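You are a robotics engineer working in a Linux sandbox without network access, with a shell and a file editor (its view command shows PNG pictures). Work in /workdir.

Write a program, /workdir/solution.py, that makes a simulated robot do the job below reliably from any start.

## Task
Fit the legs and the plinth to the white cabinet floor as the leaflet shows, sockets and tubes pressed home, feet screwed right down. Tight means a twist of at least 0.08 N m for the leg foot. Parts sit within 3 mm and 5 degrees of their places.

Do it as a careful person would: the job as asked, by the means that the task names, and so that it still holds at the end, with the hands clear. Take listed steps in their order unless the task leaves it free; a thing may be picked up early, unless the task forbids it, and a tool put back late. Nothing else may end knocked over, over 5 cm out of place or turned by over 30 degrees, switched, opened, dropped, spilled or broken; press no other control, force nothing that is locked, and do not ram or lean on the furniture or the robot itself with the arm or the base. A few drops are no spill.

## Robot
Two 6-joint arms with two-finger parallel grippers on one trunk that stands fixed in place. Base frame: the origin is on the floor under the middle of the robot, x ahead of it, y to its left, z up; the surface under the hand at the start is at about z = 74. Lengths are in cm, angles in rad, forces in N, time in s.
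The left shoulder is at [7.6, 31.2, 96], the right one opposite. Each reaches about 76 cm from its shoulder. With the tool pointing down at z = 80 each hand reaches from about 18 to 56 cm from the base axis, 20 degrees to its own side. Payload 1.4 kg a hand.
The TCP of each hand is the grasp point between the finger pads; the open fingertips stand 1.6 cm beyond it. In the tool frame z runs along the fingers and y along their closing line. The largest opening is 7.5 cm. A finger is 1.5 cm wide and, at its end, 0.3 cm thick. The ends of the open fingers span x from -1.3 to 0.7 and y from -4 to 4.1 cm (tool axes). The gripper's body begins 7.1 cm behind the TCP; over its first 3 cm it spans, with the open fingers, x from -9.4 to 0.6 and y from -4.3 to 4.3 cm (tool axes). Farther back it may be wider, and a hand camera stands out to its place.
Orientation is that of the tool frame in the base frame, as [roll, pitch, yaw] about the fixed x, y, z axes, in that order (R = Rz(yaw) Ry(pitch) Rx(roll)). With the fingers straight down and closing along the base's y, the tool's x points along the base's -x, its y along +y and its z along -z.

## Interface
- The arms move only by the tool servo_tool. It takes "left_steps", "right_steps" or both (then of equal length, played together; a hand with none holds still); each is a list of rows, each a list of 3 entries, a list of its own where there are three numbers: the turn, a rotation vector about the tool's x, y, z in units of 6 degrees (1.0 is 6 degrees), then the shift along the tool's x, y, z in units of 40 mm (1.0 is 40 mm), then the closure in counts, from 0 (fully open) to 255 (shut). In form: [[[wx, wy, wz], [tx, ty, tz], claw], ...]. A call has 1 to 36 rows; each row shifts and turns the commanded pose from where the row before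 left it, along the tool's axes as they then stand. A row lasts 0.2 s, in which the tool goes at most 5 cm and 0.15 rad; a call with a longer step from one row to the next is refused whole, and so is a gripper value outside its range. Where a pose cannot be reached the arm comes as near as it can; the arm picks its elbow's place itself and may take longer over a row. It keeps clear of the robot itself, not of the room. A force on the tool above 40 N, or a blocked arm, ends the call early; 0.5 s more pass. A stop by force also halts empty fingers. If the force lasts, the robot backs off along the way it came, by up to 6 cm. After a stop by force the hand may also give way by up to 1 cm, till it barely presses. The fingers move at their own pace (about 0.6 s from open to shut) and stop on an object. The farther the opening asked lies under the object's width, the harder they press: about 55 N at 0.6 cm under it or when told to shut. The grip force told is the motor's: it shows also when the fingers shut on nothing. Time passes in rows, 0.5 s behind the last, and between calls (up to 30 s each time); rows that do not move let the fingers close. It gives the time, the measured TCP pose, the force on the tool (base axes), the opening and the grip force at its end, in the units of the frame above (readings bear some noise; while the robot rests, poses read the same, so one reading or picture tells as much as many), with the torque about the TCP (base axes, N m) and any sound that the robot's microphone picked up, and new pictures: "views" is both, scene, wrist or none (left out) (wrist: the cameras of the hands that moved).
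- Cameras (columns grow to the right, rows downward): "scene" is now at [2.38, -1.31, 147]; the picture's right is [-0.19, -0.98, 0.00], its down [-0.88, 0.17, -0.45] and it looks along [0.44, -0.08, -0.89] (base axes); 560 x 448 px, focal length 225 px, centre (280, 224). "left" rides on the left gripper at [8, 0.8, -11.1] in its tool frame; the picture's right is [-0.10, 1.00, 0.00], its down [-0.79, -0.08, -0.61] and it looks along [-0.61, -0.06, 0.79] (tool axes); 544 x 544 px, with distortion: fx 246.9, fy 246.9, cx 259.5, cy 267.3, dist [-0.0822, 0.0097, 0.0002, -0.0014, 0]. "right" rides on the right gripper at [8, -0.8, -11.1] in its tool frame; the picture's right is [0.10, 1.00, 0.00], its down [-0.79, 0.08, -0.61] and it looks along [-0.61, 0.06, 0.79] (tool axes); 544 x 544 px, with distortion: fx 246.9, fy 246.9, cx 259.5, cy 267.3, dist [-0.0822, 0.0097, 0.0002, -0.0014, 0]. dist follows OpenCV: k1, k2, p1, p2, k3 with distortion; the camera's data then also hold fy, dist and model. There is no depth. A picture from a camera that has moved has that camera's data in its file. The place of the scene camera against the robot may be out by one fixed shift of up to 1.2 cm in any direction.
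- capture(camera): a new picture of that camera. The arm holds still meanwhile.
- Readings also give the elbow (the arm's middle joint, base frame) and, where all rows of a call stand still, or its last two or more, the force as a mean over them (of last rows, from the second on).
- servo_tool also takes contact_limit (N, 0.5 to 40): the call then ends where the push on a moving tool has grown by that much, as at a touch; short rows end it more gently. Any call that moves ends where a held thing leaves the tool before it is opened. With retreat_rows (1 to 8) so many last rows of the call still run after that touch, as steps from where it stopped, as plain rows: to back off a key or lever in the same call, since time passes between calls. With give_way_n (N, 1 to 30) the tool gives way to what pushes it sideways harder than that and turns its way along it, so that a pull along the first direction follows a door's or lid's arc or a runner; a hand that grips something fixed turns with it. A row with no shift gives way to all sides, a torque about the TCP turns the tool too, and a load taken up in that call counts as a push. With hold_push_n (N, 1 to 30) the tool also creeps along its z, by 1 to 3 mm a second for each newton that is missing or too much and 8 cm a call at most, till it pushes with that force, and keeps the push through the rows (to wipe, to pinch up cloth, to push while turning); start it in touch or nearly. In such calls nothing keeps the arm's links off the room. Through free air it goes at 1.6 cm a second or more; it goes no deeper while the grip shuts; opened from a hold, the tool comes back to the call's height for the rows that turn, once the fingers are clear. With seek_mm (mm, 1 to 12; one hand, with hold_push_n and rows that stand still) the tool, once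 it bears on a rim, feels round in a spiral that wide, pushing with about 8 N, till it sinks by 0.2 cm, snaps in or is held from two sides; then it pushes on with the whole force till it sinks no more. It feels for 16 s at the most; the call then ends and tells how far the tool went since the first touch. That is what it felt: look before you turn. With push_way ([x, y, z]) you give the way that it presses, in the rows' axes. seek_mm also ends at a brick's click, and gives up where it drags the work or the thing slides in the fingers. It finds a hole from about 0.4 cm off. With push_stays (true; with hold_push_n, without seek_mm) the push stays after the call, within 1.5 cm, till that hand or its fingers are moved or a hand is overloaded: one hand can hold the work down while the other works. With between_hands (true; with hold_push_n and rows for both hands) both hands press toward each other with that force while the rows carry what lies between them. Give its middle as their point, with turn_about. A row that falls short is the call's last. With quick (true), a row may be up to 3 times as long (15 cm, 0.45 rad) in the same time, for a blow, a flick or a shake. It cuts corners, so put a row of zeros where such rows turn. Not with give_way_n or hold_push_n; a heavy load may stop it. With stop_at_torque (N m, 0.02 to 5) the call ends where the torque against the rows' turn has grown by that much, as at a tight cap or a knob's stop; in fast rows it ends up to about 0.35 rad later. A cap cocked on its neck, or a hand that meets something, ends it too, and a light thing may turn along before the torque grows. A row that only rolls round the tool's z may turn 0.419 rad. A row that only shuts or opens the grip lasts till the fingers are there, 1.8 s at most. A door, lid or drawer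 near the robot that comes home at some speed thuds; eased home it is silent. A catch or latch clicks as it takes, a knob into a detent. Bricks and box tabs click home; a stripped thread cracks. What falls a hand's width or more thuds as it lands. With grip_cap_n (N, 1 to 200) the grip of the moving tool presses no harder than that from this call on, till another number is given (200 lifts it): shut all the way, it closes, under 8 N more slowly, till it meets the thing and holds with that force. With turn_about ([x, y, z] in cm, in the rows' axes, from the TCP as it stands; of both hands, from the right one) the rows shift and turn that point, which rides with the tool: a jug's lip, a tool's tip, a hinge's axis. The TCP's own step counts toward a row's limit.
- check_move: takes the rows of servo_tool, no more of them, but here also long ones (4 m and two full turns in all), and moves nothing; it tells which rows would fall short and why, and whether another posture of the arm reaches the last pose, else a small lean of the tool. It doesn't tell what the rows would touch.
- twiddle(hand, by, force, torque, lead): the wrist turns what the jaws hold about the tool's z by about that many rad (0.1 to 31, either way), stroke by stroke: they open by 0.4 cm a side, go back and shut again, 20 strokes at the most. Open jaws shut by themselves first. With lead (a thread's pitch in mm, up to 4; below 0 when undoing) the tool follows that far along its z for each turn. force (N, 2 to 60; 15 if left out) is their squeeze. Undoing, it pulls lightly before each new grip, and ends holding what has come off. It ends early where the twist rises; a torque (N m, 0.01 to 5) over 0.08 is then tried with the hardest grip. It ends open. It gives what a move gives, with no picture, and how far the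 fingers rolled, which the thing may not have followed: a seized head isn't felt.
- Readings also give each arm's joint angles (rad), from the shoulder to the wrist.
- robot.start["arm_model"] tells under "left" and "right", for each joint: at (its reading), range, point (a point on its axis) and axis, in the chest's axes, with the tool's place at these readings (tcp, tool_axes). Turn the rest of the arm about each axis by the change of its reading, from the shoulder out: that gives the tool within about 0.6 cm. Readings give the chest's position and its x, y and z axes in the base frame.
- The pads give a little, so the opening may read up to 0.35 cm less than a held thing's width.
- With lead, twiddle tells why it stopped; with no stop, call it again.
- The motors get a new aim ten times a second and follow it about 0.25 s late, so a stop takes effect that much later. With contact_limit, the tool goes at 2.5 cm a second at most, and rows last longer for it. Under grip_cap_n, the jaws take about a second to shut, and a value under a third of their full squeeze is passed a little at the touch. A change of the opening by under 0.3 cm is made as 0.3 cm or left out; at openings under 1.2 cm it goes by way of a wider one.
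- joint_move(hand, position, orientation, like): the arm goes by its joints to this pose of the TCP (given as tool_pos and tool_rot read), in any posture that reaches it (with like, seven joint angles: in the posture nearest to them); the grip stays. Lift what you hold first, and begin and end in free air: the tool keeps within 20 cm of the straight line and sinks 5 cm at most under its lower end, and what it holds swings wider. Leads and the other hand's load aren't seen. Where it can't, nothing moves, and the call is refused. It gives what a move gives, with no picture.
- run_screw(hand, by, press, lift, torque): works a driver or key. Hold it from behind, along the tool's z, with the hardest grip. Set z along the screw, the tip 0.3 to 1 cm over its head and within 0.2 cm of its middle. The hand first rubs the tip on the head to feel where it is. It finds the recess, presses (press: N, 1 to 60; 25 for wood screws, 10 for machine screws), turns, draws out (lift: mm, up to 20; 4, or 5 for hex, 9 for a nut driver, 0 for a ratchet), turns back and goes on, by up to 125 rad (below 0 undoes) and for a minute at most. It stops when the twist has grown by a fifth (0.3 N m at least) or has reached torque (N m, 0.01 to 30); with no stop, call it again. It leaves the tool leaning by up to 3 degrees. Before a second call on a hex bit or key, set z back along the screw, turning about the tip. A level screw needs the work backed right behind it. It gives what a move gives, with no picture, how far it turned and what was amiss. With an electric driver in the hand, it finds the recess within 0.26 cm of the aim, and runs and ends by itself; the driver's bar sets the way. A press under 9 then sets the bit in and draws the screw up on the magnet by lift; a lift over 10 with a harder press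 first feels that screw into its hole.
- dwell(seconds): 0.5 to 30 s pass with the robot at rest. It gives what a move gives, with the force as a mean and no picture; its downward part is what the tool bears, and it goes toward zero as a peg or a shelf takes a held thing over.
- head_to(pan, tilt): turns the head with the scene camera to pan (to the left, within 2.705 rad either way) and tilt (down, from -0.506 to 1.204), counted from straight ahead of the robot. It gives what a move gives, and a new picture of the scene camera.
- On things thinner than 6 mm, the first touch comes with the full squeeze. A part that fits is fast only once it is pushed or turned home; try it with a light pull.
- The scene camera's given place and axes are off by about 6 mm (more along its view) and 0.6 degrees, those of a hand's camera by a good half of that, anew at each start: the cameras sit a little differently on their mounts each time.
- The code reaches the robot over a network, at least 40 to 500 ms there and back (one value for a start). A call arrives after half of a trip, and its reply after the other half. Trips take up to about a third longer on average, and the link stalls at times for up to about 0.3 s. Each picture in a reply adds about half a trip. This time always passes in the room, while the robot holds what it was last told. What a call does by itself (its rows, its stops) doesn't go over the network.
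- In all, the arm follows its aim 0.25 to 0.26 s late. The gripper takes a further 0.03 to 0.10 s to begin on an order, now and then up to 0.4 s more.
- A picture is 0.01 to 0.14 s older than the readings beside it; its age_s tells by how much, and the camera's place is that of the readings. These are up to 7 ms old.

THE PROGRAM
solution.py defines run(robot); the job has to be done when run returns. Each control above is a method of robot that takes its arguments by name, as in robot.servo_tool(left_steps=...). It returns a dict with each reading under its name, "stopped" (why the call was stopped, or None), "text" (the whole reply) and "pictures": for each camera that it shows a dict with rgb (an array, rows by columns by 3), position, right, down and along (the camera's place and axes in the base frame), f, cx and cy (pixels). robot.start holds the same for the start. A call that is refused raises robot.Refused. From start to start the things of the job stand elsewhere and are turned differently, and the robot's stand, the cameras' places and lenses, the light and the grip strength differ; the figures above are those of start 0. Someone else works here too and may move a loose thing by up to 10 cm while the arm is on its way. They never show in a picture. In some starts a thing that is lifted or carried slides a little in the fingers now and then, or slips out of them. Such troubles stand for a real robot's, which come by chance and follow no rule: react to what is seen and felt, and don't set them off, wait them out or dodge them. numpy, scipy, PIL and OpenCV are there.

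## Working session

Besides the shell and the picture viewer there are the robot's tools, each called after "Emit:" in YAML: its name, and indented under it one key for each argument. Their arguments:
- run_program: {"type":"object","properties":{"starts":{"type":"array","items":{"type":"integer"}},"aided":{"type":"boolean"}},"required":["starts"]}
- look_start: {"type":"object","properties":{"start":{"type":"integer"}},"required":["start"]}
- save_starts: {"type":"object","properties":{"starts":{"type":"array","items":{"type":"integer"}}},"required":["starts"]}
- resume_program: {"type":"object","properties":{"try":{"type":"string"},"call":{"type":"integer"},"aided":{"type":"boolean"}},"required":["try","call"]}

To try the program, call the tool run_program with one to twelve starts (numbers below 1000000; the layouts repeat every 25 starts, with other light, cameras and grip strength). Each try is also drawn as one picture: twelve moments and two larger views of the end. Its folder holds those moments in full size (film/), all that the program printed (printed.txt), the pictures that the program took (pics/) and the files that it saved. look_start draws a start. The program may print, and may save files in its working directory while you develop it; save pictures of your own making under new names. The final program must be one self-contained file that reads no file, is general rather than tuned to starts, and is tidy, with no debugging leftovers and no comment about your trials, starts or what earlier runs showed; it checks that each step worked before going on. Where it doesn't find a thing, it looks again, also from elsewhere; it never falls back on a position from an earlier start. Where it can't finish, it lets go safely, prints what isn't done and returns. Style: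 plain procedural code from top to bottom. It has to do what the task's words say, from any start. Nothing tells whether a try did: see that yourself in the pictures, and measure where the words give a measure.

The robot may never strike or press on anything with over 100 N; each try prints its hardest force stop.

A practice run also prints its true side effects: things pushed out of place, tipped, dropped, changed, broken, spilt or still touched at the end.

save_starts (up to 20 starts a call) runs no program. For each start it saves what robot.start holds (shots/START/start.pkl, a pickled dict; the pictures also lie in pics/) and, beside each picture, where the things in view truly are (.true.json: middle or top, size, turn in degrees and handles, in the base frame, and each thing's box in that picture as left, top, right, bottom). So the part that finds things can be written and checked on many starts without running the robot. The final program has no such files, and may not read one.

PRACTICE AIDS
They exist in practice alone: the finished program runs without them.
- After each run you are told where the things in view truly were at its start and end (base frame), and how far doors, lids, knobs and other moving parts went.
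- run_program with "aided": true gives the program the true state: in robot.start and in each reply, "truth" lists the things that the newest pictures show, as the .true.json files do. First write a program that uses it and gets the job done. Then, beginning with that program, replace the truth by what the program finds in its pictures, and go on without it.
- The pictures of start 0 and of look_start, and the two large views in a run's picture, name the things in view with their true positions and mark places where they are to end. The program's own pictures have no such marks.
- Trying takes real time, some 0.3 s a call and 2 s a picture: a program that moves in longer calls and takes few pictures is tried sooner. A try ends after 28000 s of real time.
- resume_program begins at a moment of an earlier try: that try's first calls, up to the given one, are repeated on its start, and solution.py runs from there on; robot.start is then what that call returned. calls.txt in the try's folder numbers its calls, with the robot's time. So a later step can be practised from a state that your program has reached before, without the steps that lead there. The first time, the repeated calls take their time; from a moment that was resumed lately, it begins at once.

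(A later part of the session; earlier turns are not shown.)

```bash
cd /workdir && ls && wc -l src/*.py
```

```text
body.py
build.py
cal.py
cal2.py
cal3.py
cy.py
det.py
diag.py
dr.py
dt.py
ed.py
exp
landstat.py
lg.sh
mdata.py
mfeat.py
mk.sh
mock.py
mont.py
mouth.txt
off.py
pics
pl.py
plot.py
poses.pkl
runs
s1.txt
s2.txt
sb.sh
sg.py
shapes.pkl
shots
show.py
shp.py
shp2.py
simplan.py
solution.py
src
src_bak4
src_bak5
src_bak6
src_bak7
src_bak8
src_bak9
start0
t.py
tw.py
v
watch.py
why.py
zv.py
    88 src/a_head.py
   139 src/b_arm.py
   176 src/c_motion.py
   192 src/d_parts.py
   206 src/e_camera.py
   104 src/f_fit.py
   297 src/g_find.py
   320 src/h_plan.py
   207 src/i_look.py
   140 src/j_hand.py
   221 src/k_job.py
   268 src/l_plinth.py
   115 src/z_run.py
  2473 total
```

```bash
cd /workdir && cat src/h_plan.py
```

```text
# ---------------------------------------------------------------- keeping clear

FINGER_BALLS = np.array([[x, r, z, r] for z, r, back, count in [
    (1.45, 0.15, -0.7, 3), (0.7, 0.22, -1.35, 3), (-0.2, 0.3, -2.1, 4), (-1.3, 0.45, -2.9, 4),
    (-2.6, 0.7, -3.8, 4), (-4.2, 1.0, -5.4, 4), (-5.8, 1.3, -8.2, 5)] for x in np.linspace(back, 0.6 - r, count)])
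BODY_BALLS = np.array([[x, y, -7.6, 2.0] for x in np.linspace(-8, -0.8, 4) for y in np.linspace(-3.3, 3.3, 4)]
                      + [[-4.4, 0, z, 3.7] for z in (-11, -14, -17)]
                      + [[8.5, 0.8, -11.8, 2.6], [8.5, -0.8, -11.8, 2.6], [5, 0, -13, 2], [2, 0, -13, 2]])
ARM_BALLS = [(3, [7.4, 0, 4]), (3, [7.4, 0, 7]), (3, [0, 0, 0]), (3, [2, 0, 5]), (2, [17, 0, 6]), (2, [9, 0, 6])]


def gaps_to(things, points, radii):
    """The least distance of each set of balls from each thing, counted up to 4 cm."""
    gaps = np.full((len(things), len(points)), 4.0)
    radii = np.broadcast_to(radii, points.shape[:-1])
    columns = np.moveaxis(points, -1, 0)
    low, high = (np.ascontiguousarray(columns + side * (radii + 4), np.float32) for side in (-1, 1))
    for gap, thing in zip(gaps, things):
        half = abs(thing.pose[:3, :3]) @ (thing.kind.high - thing.kind.middle)
        least, most = np.float32([middle(thing) - half, middle(thing) + half])[..., None, None]
        near = np.nonzero(np.all((low < most) & (high > least), 0))
        if len(near[0]):
            np.minimum.at(gap, near[0], distance(thing.kind.shape, apply(inv(thing.pose), points[near])) - radii[near])
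    return gaps


def berths(things):
    return np.array([[thing.kind.berth] for thing in things])


def all_but(thing):
    return [other for other in job.things if other is not thing] + job.bench


def arm_balls(arm, q, opening, loaded):
    """Middles and radii of balls that stand for the arm in each of these postures."""
    frames = shoulder_pose(arm) @ joint_frames(q)
    balls = np.vstack([FINGER_BALLS, FINGER_BALLS * [1, -1, 1, 1], BODY_BALLS])
    if loaded:
        points = arm.load.kind.edges[::5, :3]
        balls = np.vstack([balls, np.c_[apply(arm.grip, points), np.full(len(points), 0.1)]])
    sliding = np.outer(np.sign(balls[:, 1]) * (np.arange(len(balls)) < 2 * len(FINGER_BALLS)), Y)
    hand = apply(frames[:, 6], balls[:, :3] + np.multiply.outer(opening / 2, sliding))
    links = [spot(frames[:, joint], point)[:, None] for joint, point in ARM_BALLS]
    return np.concatenate([hand] + links, 1), np.r_[balls[:, 3], np.full(len(links), 3.7)]


def arm_gaps(arm, q, opening, things, loaded=False):
    return gaps_to(things, *arm_balls(arm, q, opening, loaded))


def raised(arm, q, height, back):
    """The posture with the tool lifted to a height and drawn back toward the shoulder, or the nearest such."""
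    T = tool_pose(arm, q)
    inward = unit((spot(arm.shoulder) - spot(T)) * [1, 1, 0])
    changes = sorted(product(range(-6, 12, 2), range(0, 50, 7)), key=lambda change: abs(change[0]) + change[1] / 6)
    steps = [np.r_[inward * (back + more) + Z * max(height - T[2, 3], 0), np.cross(Z, inward) * slant * DEG]
             for more, slant in changes]
    postures = np.vstack([posture(arm, nudged(T, np.array(steps))), q])
    return postures[postures[:, 2] >= min(q[2], STRETCHED)][0] if height else q


def detours(arm, goal):
    """Runs of postures to pass on the way to a goal: the plain ones first, then random ones."""
    for height, back in [(0, 0), (10, 0), (14, 0), (18, 0), (22, 0), (14, 6), (22, 8), (28, 4)]:
        yield [raised(arm, q, height, back) for q in (arm.q, goal)]
    for _ in range(80):
        first, last = (raised(arm, q, *job.dice.uniform([6, -8], [28, 12])) for q in (arm.q, goal))
        between = first + (last - first) * job.dice.uniform(size=6)
        yield [first, raised(arm, between, *job.dice.uniform([14, -15], [32, 10])), last]


def route(arm, goal):
    """Postures, row by row, that take the arm and its load to the goal clear of everything."""
    best = (-0.9, None)
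    opening = max(arm.opening, 7.5 * (1 - arm.claw / 255))
    for count, detour in enumerate(detours(arm, goal)):
        stops = [arm.q] + detour + [goal]
        path = np.vstack([arm.q] + [swing_path(a, b) for a, b in zip(stops, stops[1:]) if abs(a - b).max() > 1e-3])
        gaps = arm_gaps(arm, path, opening, job.things + job.bench, bool(arm.load))
        places = spot(tool_pose(arm, path))
        wanted = np.minimum(*(gaps[:, [end]] + 0.2 * norm(places - places[end], axis=1) for end in (0, -1)))
        spare = np.min(gaps - np.minimum(wanted - 0.2, berths(job.things + job.bench) + 0.7))
        best = max(best, (spare, path), key=lambda entry: entry[0])
        if best[0] >= (0 if count < 7 else -0.5):
            break
    route_note(arm, goal, detour, best, opening)  #D
    if best[1] is None:
        raise Setback("there is no clear way for the arm")
    return np.vstack([best[1][1:], goal])


def ready_fingers(arm, opening):
    """Set the opening for the way to come, first rising till the fingers can take it untouched."""
    rises = np.arange(10)
    ends = np.array([upward_path(arm, rise)[-1] for rise in rises])
    gaps = np.min([arm_gaps(arm, ends, width, job.things + job.bench) for width in np.linspace(arm.opening, opening, 6)], (0, 1))
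    rise = rises[np.argmax(gaps >= min(gaps.max(), 0.8))]
    if rise and abs(opening - arm.opening) > 0.3:
        print(f'    clear by {rise}', gaps[:rise + 1])  #D
        follow(arm, upward_path(arm, rise), rest=0)
    arm.claw = closure(opening)


def rest_posture(arm):
    return np.array([1.15 * arm.side, 0.2, -0.2, 1.3, 0, 0])


def parked(arm):
    return abs(arm.q - rest_posture(arm)).max() < 0.15


def park(arm):
    if not parked(arm):
        follow(arm, route(arm, rest_posture(arm)), rest=0)


def travel(arm, goal, **options):
    """Take the tool to a pose, with the other arm out of the way."""
    q = posture(arm, goal, 0.01)
    if np.isnan(q).any():
        raise Setback("a pose is out of reach")
    for other in job.arms:
        if other is not arm:
            park(other)
    take_up_command(arm)
    follow(arm, route(arm, q), **options)


# ---------------------------------------------------------------- choosing grasps

HOVER = 4.0
MOVE_COST = 4.0
TOUCH_COST = 60.0


def joint_strain(arm, T):
    """How near tool poses bring the joints to their ends; infinite where out of reach.

    Postures in which the present step has already gone wrong count as strained, too.
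    """
    q = posture(arm, T) - arm.errors[:6]
    cost = 0.7 * np.sum(np.maximum(1 - np.minimum(q - LOWEST, HIGHEST - q) / 0.3, 0) ** 2, -1)
    cost += np.maximum(1 + (STRETCHED - q[..., 2]) / 0.25, 0) ** 2
    cost += sum(1.5 * np.exp(-np.sum((q - failed) ** 2, -1) / 0.2) for failed in arm.shunned)
    return np.nan_to_num(cost, nan=np.inf)


def strain(arm, T, rise):
    """How awkward tool poses are that are come to from above."""
    return ((lean(T @ DOWN) / (45 * DEG)) ** 2 + (T[..., 2, 1] / 0.2) ** 2
            + joint_strain(arm, T) + joint_strain(arm, shift(rise * Z) @ T))


def crowding(arm, T, opening, things):
    """How near the open hand comes to things at and above these poses; infinite where it runs into one."""
    gaps = np.minimum(*(arm_gaps(arm, posture(arm, shift(lift * Z) @ T, -0.1), opening, things) for lift in (0, HOVER)))
    least = gaps.min(0)
    cost = 1.4 * np.sum(berths(things) * np.maximum(berths(things) - gaps, 0) ** 2, 0)
    return np.where(least > -0.4, cost + TOUCH_COST * (least < 0.08) * (1.1 - least), np.inf)


def with_crowding(costs, arm, T, opening, things):
    """The costs of tool poses, with their crowding added."""
    costs, open_to = costs.copy(), np.isfinite(costs)
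    if open_to.any():
        costs[open_to] += crowding(arm, T[open_to], np.broadcast_to(opening, costs.shape)[open_to], things)
    return costs


def reach_costs(kind, places, rise):
    """The strain of every grasp at every place, by place, arm and grasp."""
    costs = np.full((len(places), 2, len(kind.grasps.poses)), np.inf, np.float32)
    upward = np.einsum("pa,gab->pgb", places[:, 2, :3], kind.grasps.poses[:, :3, :3], optimize=True)
    p, g = np.nonzero((upward[..., 2] < -0.45) & (abs(upward[..., 1]) < 0.3))
    for a, arm in enumerate(job.arms):
        costs[p, a, g] = strain(arm, places[p] @ kind.grasps.poses[g], rise)
    return costs


def way_stations(thing):
    """Poses in which a part may be put down on the way, to be taken anew."""
    others = [other for other in job.things if other is not thing]
    spots = np.array([[x, 0, FLOOR_TOP] for x in (-8, -1.5, 5)])
    spots = list(spots[gaps_to(others, spots[:, None] + Z, 4.0).min(0, initial=4) > 1.5])
    grid = plane_grid(np.arange(-14, 20, 2), np.arange(-56, 57, 2), 0).reshape(-1, 3)
    room = gaps_to(others + job.bench[1:], grid[:, None] + Z, 4.5).min(0)
    for arm in job.arms:
        merit = np.where(room > 0.5, room - 0.2 * norm(grid - spot(arm.shoulder, [38, 0, -22]), axis=1), -np.inf)
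        for _ in range(2):
            if merit.max() > -np.inf:
                spots.append(grid[merit.argmax()])
                merit[norm(grid - spots[-1], axis=1) < 8] = -np.inf
    rests = [pose for lie in thing.kind.lies[:thing.kind.rests] for pose in resting(thing.kind, lie, 30)]
    return np.array([shift(place) @ rest for place in spots for rest in rests]).reshape(-1, 4, 4)


def plan_carry(thing, goals):
    """The first move of the easiest way to bring a part to one of its goals.

    A tube that lies on its side may be taken askew: the closing fingers swing it round.
    The crowding at a place is first guessed, and worked out only once the way leads there.
    """
    kind, grasps, guess = thing.kind, thing.kind.grasps, 4.0
    upright = abs(thing.pose[2, 2]) > 0.95
    skews = [0, -20, 20, -40, 40] if kind is TUBE else [0]
    twists = np.array(range(0, 360, max(360 // kind.symmetry, 30)) if upright else skews) * DEG
    starts = thing.pose @ turn(Z, twists) if upright else spun(kind, thing.pose, twists / DEG)
    askew = abs(twists) * (not upright)
    stations = way_stations(thing)
    places = np.concatenate([starts, goals, stations])
    role = np.repeat(["start", "goal", "station"], [len(starts), len(goals), len(stations)])
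    costs = guess + np.concatenate([
        reach_costs(kind, starts, HOVER), np.where(grasps.fitting, 2 * reach_costs(kind, goals, kind.entry + 2), np.inf),
        reach_costs(kind, stations, HOVER)])
    costs[:len(starts)] += (askew / (8 * DEG))[:, None, None]
    checked = np.zeros(len(places), bool)
    while True:
        to_go = np.where(role == "goal", 0, np.inf)
        for _ in range(4):
            onward = costs + np.float32(np.where(role == "start", np.inf, to_go))[:, None, None]
            total = costs + np.float32(onward.min(0) + MOVE_COST + grasps.drawbacks)
            to_go = np.where(role == "goal", 0, total.min((1, 2)))
        way, moves = [to_go[:len(starts)].argmin()], []
        if np.isinf(to_go[way[0]]):
            return Record(thing=thing, cost=np.inf)
        while role[way[-1]] != "goal":
            moves.append(np.unravel_index(total[way[-1]].argmin(), total.shape[1:]))
            way.append(onward[(slice(None),) + moves[-1]].argmin())
        if checked[way].all():
            break
        for p in (p for p in way if not checked[p]):
            checked[p] = True
            costs[p] -= guess
            stages = [(grasps.widths + 1, make_thing(kind, places[p]))] + [(7.5, thing)] * int(p < len(starts) and askew[p] > 0)
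            for opening, itself in stages:
                costs[p] = [with_crowding(row, arm, places[p] @ grasps.poses, opening, all_but(thing) + [itself])
                            for arm, row in zip(job.arms, costs[p])]
    arm, grasp, width = job.arms[moves[0][0]], grasps.poses[moves[0][1]], grasps.widths[moves[0][1]]
    pick = places[way[0]] @ grasp
    openings = np.full(5, 7.5) if askew[way[0]] else width + np.linspace(2.2, 1, 5)
    opening = openings[crowding(arm, np.array([pick] * 5), openings, all_but(thing) + [thing]).argmin()]
    return Record(thing=thing, cost=to_go[way[0]], moves=len(moves), arm=arm, pick=pick, grip=inv(grasp),
                  width=width, opening=opening, place=places[way[1]])


def hardship(thing, motion):
    """How hard a part would be to take after this motion."""
    moved, grasps = make_thing(thing.kind, motion @ thing.pose), thing.kind.grasps
    costs = [with_crowding(row, arm, moved.pose @ grasps.poses, grasps.widths + 1.5, all_but(thing) + [moved])
             for arm, row in zip(job.arms, reach_costs(thing.kind, moved.pose[None], HOVER)[0])]
    edges = apply(moved.pose, thing.kind.edges[:, :3])
    out = min(norm((edges - spot(arm.shoulder))[:, :2], axis=1).min() for arm in job.arms)
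    return min(np.min(costs), 20) + 0.2 * max(out - 58, 0) ** 2


def make_drag(tips, drawbacks, motions, opening=0.0, rolls=False):
    """The fingertips start at one of the tips; fingers that are open then shut on the part."""
    return Record(tips=tips, drawbacks=drawbacks, motions=motions, opening=opening, rolls=rolls)


def tube_drags(tube, inward):
    """A lying tube is drawn along by its near end, swung round by that end, or rolled under a finger."""
    def tips(*ranges, beyond=0.0):
        offsets = np.array(list(product(*ranges)))
        return middle(tube) - beyond * inward + offsets @ [axis, behind, Z], offsets ** 2 @ [0.6, 0, 2]

    axis = tube.pose[:3, 2] * np.sign(tube.pose[:3, 2] @ inward)
    angle = np.arcsin(np.cross(axis, inward)[2])
    behind, pivot = np.sign(angle) * np.cross(axis, Z), shift(middle(tube) - 2 * axis)
    for shares in np.linspace(0, [1, 0.6], 7).T:
        yield make_drag(*tips([2.2, 3], [0], [-0.1, 0.3], beyond=0.3), shift(np.outer(7 * shares, inward)), opening=4.3)
        yield make_drag(*tips([2.5, 3.4], [2.4, 3, 3.8], [0]), pivot @ turn(Z, angle * shares) @ inv(pivot))
    for length in (3, 2.2, 1.5, 1, 0.6) if abs(angle) > 30 * DEG else ():
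        yield make_drag(*tips([0.5, 1.7, 2.8, 3.6], [0], np.arange(-0.6, 1.1, 0.4), beyond=(length + 0.4) / abs(np.sin(angle))),
                        shift(np.outer(np.linspace(0, -length, 7), behind)), rolls=True)


def hooking_drags(thing, inward):
    """Other parts are hooked by a rim or a side."""
    bottom = apply(thing.pose, thing.kind.edges[:, :3])[:, 2].min()
    behind, aside, height = (a.ravel() for a in np.meshgrid(np.arange(-4, 6, 0.5), np.arange(-3, 3.1, 1.5), [0.6, 1.2, 1.8]))
    for length, swerve in product([10, 7, 4], range(-100, 101, 25)):
        way = spot(turn(Z, swerve * DEG), inward)
        tips = middle(thing) * [1, 1, 0] + np.c_[-behind, aside, height + bottom] @ [way, np.cross(Z, way), Z]
        ahead = distance(thing.kind.shape, apply(inv(thing.pose), tips[:, None] + np.outer(np.arange(0, 2.6, 0.1), way)))
        biting = (ahead[:, 0] > 0.6) & (ahead.min(1) < -0.1)
        yield make_drag(tips[biting], (aside ** 2 + 2 * height ** 2)[biting], shift(np.outer(np.linspace(0, length, 7), way)))


def plan_drag(thing):
    """The easiest stroke of the fingertips that moves a far part toward where it can be taken."""
    arm = min(job.arms, key=lambda arm: norm(middle(thing) - spot(arm.shoulder)))
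    inward = (spot(arm.shoulder) - middle(thing)) * [1, 1, 0]
    edges, others = apply(thing.pose, thing.kind.edges[::3, :3]) + 0.5 * Z, all_but(thing)
    slant, roll = (a.ravel() for a in np.meshgrid(np.arange(20, 76, 5), [0, -25, 25, -45, 45, -75, 75, -100, 100]))
    best, now = Record(thing=thing, cost=np.inf), hardship(thing, np.eye(4))
    drags = tube_drags if thing.kind is TUBE and abs(thing.pose[2, 2]) < 0.5 else hooking_drags
    for drag in drags(thing, unit(inward)) if norm(inward) > 56 else ():
        drawback = 30 + hardship(thing, drag.motions[-2]) - now
        if drawback > min(best.cost, 28) or gaps_to(others, apply(drag.motions[1:], edges), 0).min() < 0.2:
            continue
        moves = (apply(drag.motions, drag.tips) - drag.tips) * (1 + drag.rolls)
        hands = aimed(arm, drag.tips[:, None], slant, 0, roll) @ shift(-1.6 * Z)
        poses = (shift(moves)[:, :, None] @ hands).reshape(len(moves), -1, 4, 4)
        costs = drawback + np.add.outer(drag.drawbacks, (slant / 45) ** 2 + (roll / 60) ** 2).ravel()
        costs[(drag.opening > 0) & (abs(poses[0, :, :3, 1] @ thing.pose[:3, 2]) > 0.4)] = np.inf
        for k, weight in [(0, 0.5), (3, 0.05), (6, 0.05)]:
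            costs += weight * (joint_strain(arm, poses[k]) + joint_strain(arm, shift(HOVER * Z) @ poses[k]))
            costs = with_crowding(costs, arm, poses[k], drag.opening, others + [thing] * (k == 0 and not drag.rolls))
        open_to = np.isfinite(costs)
        if drag.rolls and open_to.any():
            costs[open_to] += np.where(abs(arm_gaps(arm, posture(arm, poses[0, open_to]), 0, [thing])[0] + 0.55) < 0.25, 0, np.inf)
        DEV.pics and costs.size and print('   ', drag.opening, drag.rolls, (spot(drag.motions[-1], middle(thing)) - middle(thing))[:2].round(1), '%.0f %.0f' % (drawback, costs.min()), costs.argmin() // len(slant), slant[costs.argmin() % len(slant)], roll[costs.argmin() % len(slant)])  #D
        if costs.min(initial=np.inf) < min(best.cost, 2.5 * TOUCH_COST):
            best = Record(thing=thing, cost=costs.min(), arm=arm, poses=poses[:, costs.argmin()],
                          motion=drag.motions[-2], opening=drag.opening)
    return best
```

```bash
cd /workdir && cat src/j_hand.py src/z_run.py
```

```text
# ---------------------------------------------------------------- handling parts

def load_pose(arm):
    return tool_pose(arm) @ arm.grip


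def holds(arm):
    return abs(arm.opening + 0.08 - arm.width) < min(0.4, arm.width / 2)


def take(plan):
    """Pick a part up as planned; False if a close look calls for a new plan."""
    arm, thing, before = plan.arm, plan.thing, plan.thing.pose
    print(f'take {thing.kind.name} {middle(thing).round()} {arm.name} slant {lean(plan.pick @ DOWN) / DEG:.0f} moves {plan.moves} cost {plan.cost:.0f}')  #D
    ready_fingers(arm, plan.opening)
    travel(arm, shift(HOVER * Z) @ plan.pick, picture=True)
    if not close_look(arm, thing):
        return False
    change = step_to(before, thing.pose)[3:]
    if thing.kind.symmetry > 4:
        change -= before[:3, 2] * (before[:3, 2] @ change)
    pick = shift(middle(thing)) @ turn(change) @ shift(-spot(before, thing.kind.middle)) @ plan.pick
    if np.isinf(strain(arm, pick, HOVER)):
        return False
    land(arm, pick, height=HOVER)
    set_fingers(arm, 0, 4)
    print(f'  shut {arm.opening}', mmdeg(step_to(pick, tool_pose(arm))))  #D
    job.things.remove(thing)
    arm.width, arm.grip = plan.width, shift(spot(inv(tool_pose(arm)) @ pick) * [1, 0, 1]) @ plan.grip
    if not holds(arm):
        set_fingers(arm, plan.opening, 3)
        raise Setback(f"the fingers missed the {thing.kind.name}")
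    arm.load = thing
    follow(arm, upward_path(arm, HOVER), rest=0)
    return True


def let_go(arm, rise=HOVER):
    """Open the fingers and draw the hand up, ready for a picture."""
    thing = arm.load
    thing.pose, arm.load = load_pose(arm), None
    job.things.append(thing)
    set_fingers(arm, arm.width + 1.3, 3)
    follow(arm, upward_path(arm, rise), picture=True)


def hold_over(arm, place, rise):
    """Carry the load to this height over a place, and see how it sits in the fingers."""
    travel(arm, shift(rise * Z) @ place @ inv(arm.grip), picture=True)
    if not holds(arm):
        raise Setback(f"the {arm.load.kind.name} slipped in the fingers")
    look_in_hand(arm)


def put_down(arm, place):
    thing = arm.load
    land(arm, place @ inv(arm.grip), 0.2)
    let_go(arm)
    thing.pose = place


def set_aside(arm):
    """Put the load down wherever that is easiest."""
    follow(arm, upward_path(arm, 2), rest=0)
    places = PLINTH_STANDS if arm.load.kind is PLINTH else way_stations(arm.load)
    poses, arm.width = places @ inv(arm.grip), arm.opening + 0.08
    place = places[with_crowding(strain(arm, poses, HOVER), arm, poses, arm.width + 1.3, all_but(arm.load)).argmin()]
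    hold_over(arm, place, HOVER)
    put_down(arm, place)


def drag_nearer(plan):
    """Move a far part with the fingertips, and find it again."""
    arm, thing, before = plan.arm, plan.thing, middle(plan.thing)
    print(f'drag {thing.kind.name} {before.round()} by {(spot(plan.poses[-1]) - spot(plan.poses[0]))[:2].round()} turn {step_to(np.eye(4), plan.motion)[5] / DEG:.0f} slant {lean(plan.poses[0] @ DOWN) / DEG:.0f} opening {plan.opening} cost {plan.cost:.0f}')  #D
    ready_fingers(arm, max(plan.opening, 3))
    travel(arm, shift(HOVER * Z) @ plan.poses[0], picture=True)
    if close_look(arm, thing):
        shifts = shift(middle(thing) - before + np.outer(np.arange(0, 1, 0.1), unit(spot(arm.shoulder) - before) * [1, 1, 0]))
        poses = shifts[np.isfinite(strain(arm, shifts @ plan.poses[0], HOVER)).argmax()] @ plan.poses
        arm.claw = closure(plan.opening)
        land(arm, poses[0], height=HOVER)
        print('    landed', mmdeg(step_to(poses[0], tool_pose(arm))), arm.motor)  #D
        path = posture(arm, np.concatenate([nudged(a, np.outer([1 / 3, 2 / 3, 1], step_to(a, b)))
                                            for a, b in zip(poses, poses[1:])]), -0.1)
        job.squeeze = 10
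        set_fingers(arm, 0, 4)
        print('    pinched', arm.opening)  #D
        follow(arm, path[~np.isnan(path[:, 0])], rest=1)
        job.squeeze = 200
        set_fingers(arm, plan.opening)
        thing.pose = plan.motion @ thing.pose
        follow(arm, upward_path(arm, HOVER), rest=0)
        print('    dragged', versus(thing.kind, thing.pose))  #D
        survey([], (before + 2 * middle(thing)) / 3, 11)


def bring(kind, goals):
    """Bring one of the loose parts of a kind over one of the goals; gives the arm and that goal."""
    candidates = [thing for thing in loose(kind) if norm((middle(thing) - spot(goals[0]))[:2]) < 6] or loose(kind)
    for _ in range(10):
        plans = [plan_carry(thing, goals) for thing in candidates]
        drags = [plan_drag(thing) for thing in candidates] if all(plan.cost > TOUCH_COST for plan in plans) else []
        plan = min(plans + drags, key=lambda plan: plan.cost, default=Record(cost=np.inf))
        if np.isinf(plan.cost):
            raise Setback(f"there is no {kind.name} that can be taken")
        candidates = [plan.thing]
        if plan in drags:
            drag_nearer(plan)
            candidates = loose(kind)
        elif take(plan):
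            hold_over(plan.arm, plan.place, kind.entry + 2 if plan.moves == 1 else HOVER)
            if plan.moves == 1:
                print(f'  hover slant {lean(tool_pose(plan.arm) @ DOWN) / DEG:.0f} v{DEV.n - 1} q', plan.arm.motor)  #D
                return plan.arm, plan.place
            put_down(plan.arm, plan.place)
    raise Setback(f"the {kind.name} can't be brought to its place")


def push(arm, forces, point, pose=None, picture=False):
    """Press down at a point of the tool, with one force a row, on the way to a pose."""
    q = arm.q if pose is None else posture(arm, pose, -0.05)
    q = np.where(np.isnan(q), arm.q, q)
    commands = []
    for force in forces:
        arm.effort = effort_for(arm, q, force, point)
        commands.append(motor_command(arm, q, np.clip((q - arm.q) / 0.005, -1, 1), arm.effort))
    picture = picture or DEV.pics  #D
    send(arm, commands, picture)


def best_aim(misses):
    """The shift from its reckoned place at which a hole most likely is, after these misses."""
    grid = plane_grid(*[np.linspace(-0.5, 0.5, 41)] * 2, 0).reshape(-1, 3)
    chance = (1 + (norm(grid, axis=1) / 0.13) ** 2) ** -2.5
    for miss in misses:
        chance *= 1 - 0.85 * np.exp(-(norm((grid - miss)[:, :2], axis=1) / 0.09) ** 2)
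    return grid[chance.argmax()]


# ---------------------------------------------------------------- the job

def seated(kind, leg):
    return next((thing for thing in job.things if thing.kind is kind and thing.seat == leg), None)


def fitted(kind, leg):
    return bool(seated(kind, leg)) and seated(kind, leg).fast


def fit_part(kind, leg):
    if kind is PLINTH:
        return fit_plinth()
    skill, finish = {SOCKET: (set_socket, press_home), TUBE: (set_tube, press_home),
                     CLIP: (set_clip, press_home), FOOT: (set_foot, screw_down)}[kind]
    job.heard = ""
    thing = seated(kind, leg) or set_part(kind, leg, skill)
    if not thing.fast:
        finish(thing)


def sunk(arm):
    """Whether the load has already gone into a seat."""
    kind, place = arm.load.kind, spot(load_pose(arm))
    return norm((LEGS - place)[:, :2], axis=1).min() < 0.6 and place[2] < kind.home + kind.entry - 0.3


def free_hands():
    """Let go safely of whatever the hands hold, and draw them up."""
    job.squeeze = 200
    for arm in job.arms:
        arm.thrust = 0
        if arm.opening < 0.12:
            arm.load = None
        if arm.load and sunk(arm):
            let_go(arm, HOVER + 4)
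        elif arm.load:
            set_aside(arm)
        elif job.bench and not parked(arm):
            set_fingers(arm, arm.opening + 1.0, 3)
            follow(arm, upward_path(arm, max(14 - tool_pose(arm)[2, 3], 0)), rest=0)


def recover(kind, leg, thorough):
    """After a setback: free the hands and find out anew where things are."""
    busy = [arm for arm in job.arms if not parked(arm)]
    place = spot(tool_pose(busy[0])) if busy else LEGS[leg]
    for arm in busy:
        arm.shunned.append(arm.motor)
    free_hands()
    if kind is PLINTH:
        if missing(PLINTH) or thorough:
            job.things = [thing for thing in job.things if thing.kind is not PLINTH]
            views = [scene_view()]
            look_at(place * [1, 1, 0] + plane_grid(*[np.arange(-12, 13, 6)] * 2, 3).reshape(-1, 3), Z, 32, views, 3)
            pose = find_plinth(views)
            job.things += [] if pose is None else [make_thing(PLINTH, pose)]
        return
    views = []
    if not seated(kind, leg) and norm((place - LEGS[leg])[:2]) < 6:
        job.things = [thing for thing in job.things if thing.seat is not None or norm((middle(thing) - LEGS[leg])[:2]) > 3]
        look_at(LEGS[[leg]] + (kind.home + kind.height) * Z, Z, 14, views, 2)
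        job.things.append(make_thing(kind, seats(kind, leg)[0]))
        job.things[-1].fast = kind is not FOOT and "snap" in job.heard
        inspect(job.things[-1], leg, views)
    if not seated(kind, leg):
        if missing(kind):
            survey(views, place, 14)
        if missing(kind) or thorough:
            survey(views + [scene_view()])


def persist(kind, leg):
    """Fit one part, with a fresh look and a fresh plan after each setback."""
    for arm in job.arms:
        arm.shunned = []
    for attempt in range(10):
        try:
            if attempt:
                recover(kind, leg, thorough=attempt % 3 == 0)
            fit_part(kind, leg)
        except Setback as why:
            print(f"Setback with {kind.name} {leg + 1}: {why}")
        if fitted(kind, leg):
            return True
    return False


def work():
    steps = [(kind, leg) for kind in SMALL_PARTS + [PLINTH] for leg in range(kind.count)]
    while steps and (fitted(*steps[0]) or persist(*steps[0])):
        steps.pop(0)
    for _ in range(3):
        try:
            if steps:
                free_hands()
            for arm in job.arms:
                park(arm)
        except Setback as why:
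            print(f"Setback in clearing the hands: {why}")
    print("Not done: " + ", ".join(f"{kind.name} {leg + 1}" for kind, leg in steps) if steps else "All parts are fitted.")


def run(robot):
    robot = Spy(robot)  #D
    vars(job).update(robot=robot, things=[], bench=[], whites={}, heard="", squeeze=200, dice=np.random.default_rng(0))
    job.arms = [make_arm("left", 1), make_arm("right", -1)]
    for _ in range(3):
        try:
            first_look()
        except Setback as why:
            print(f"Setback in looking round: {why}")
        else:
            return work()
    print("Not done: no part is fitted.")
```

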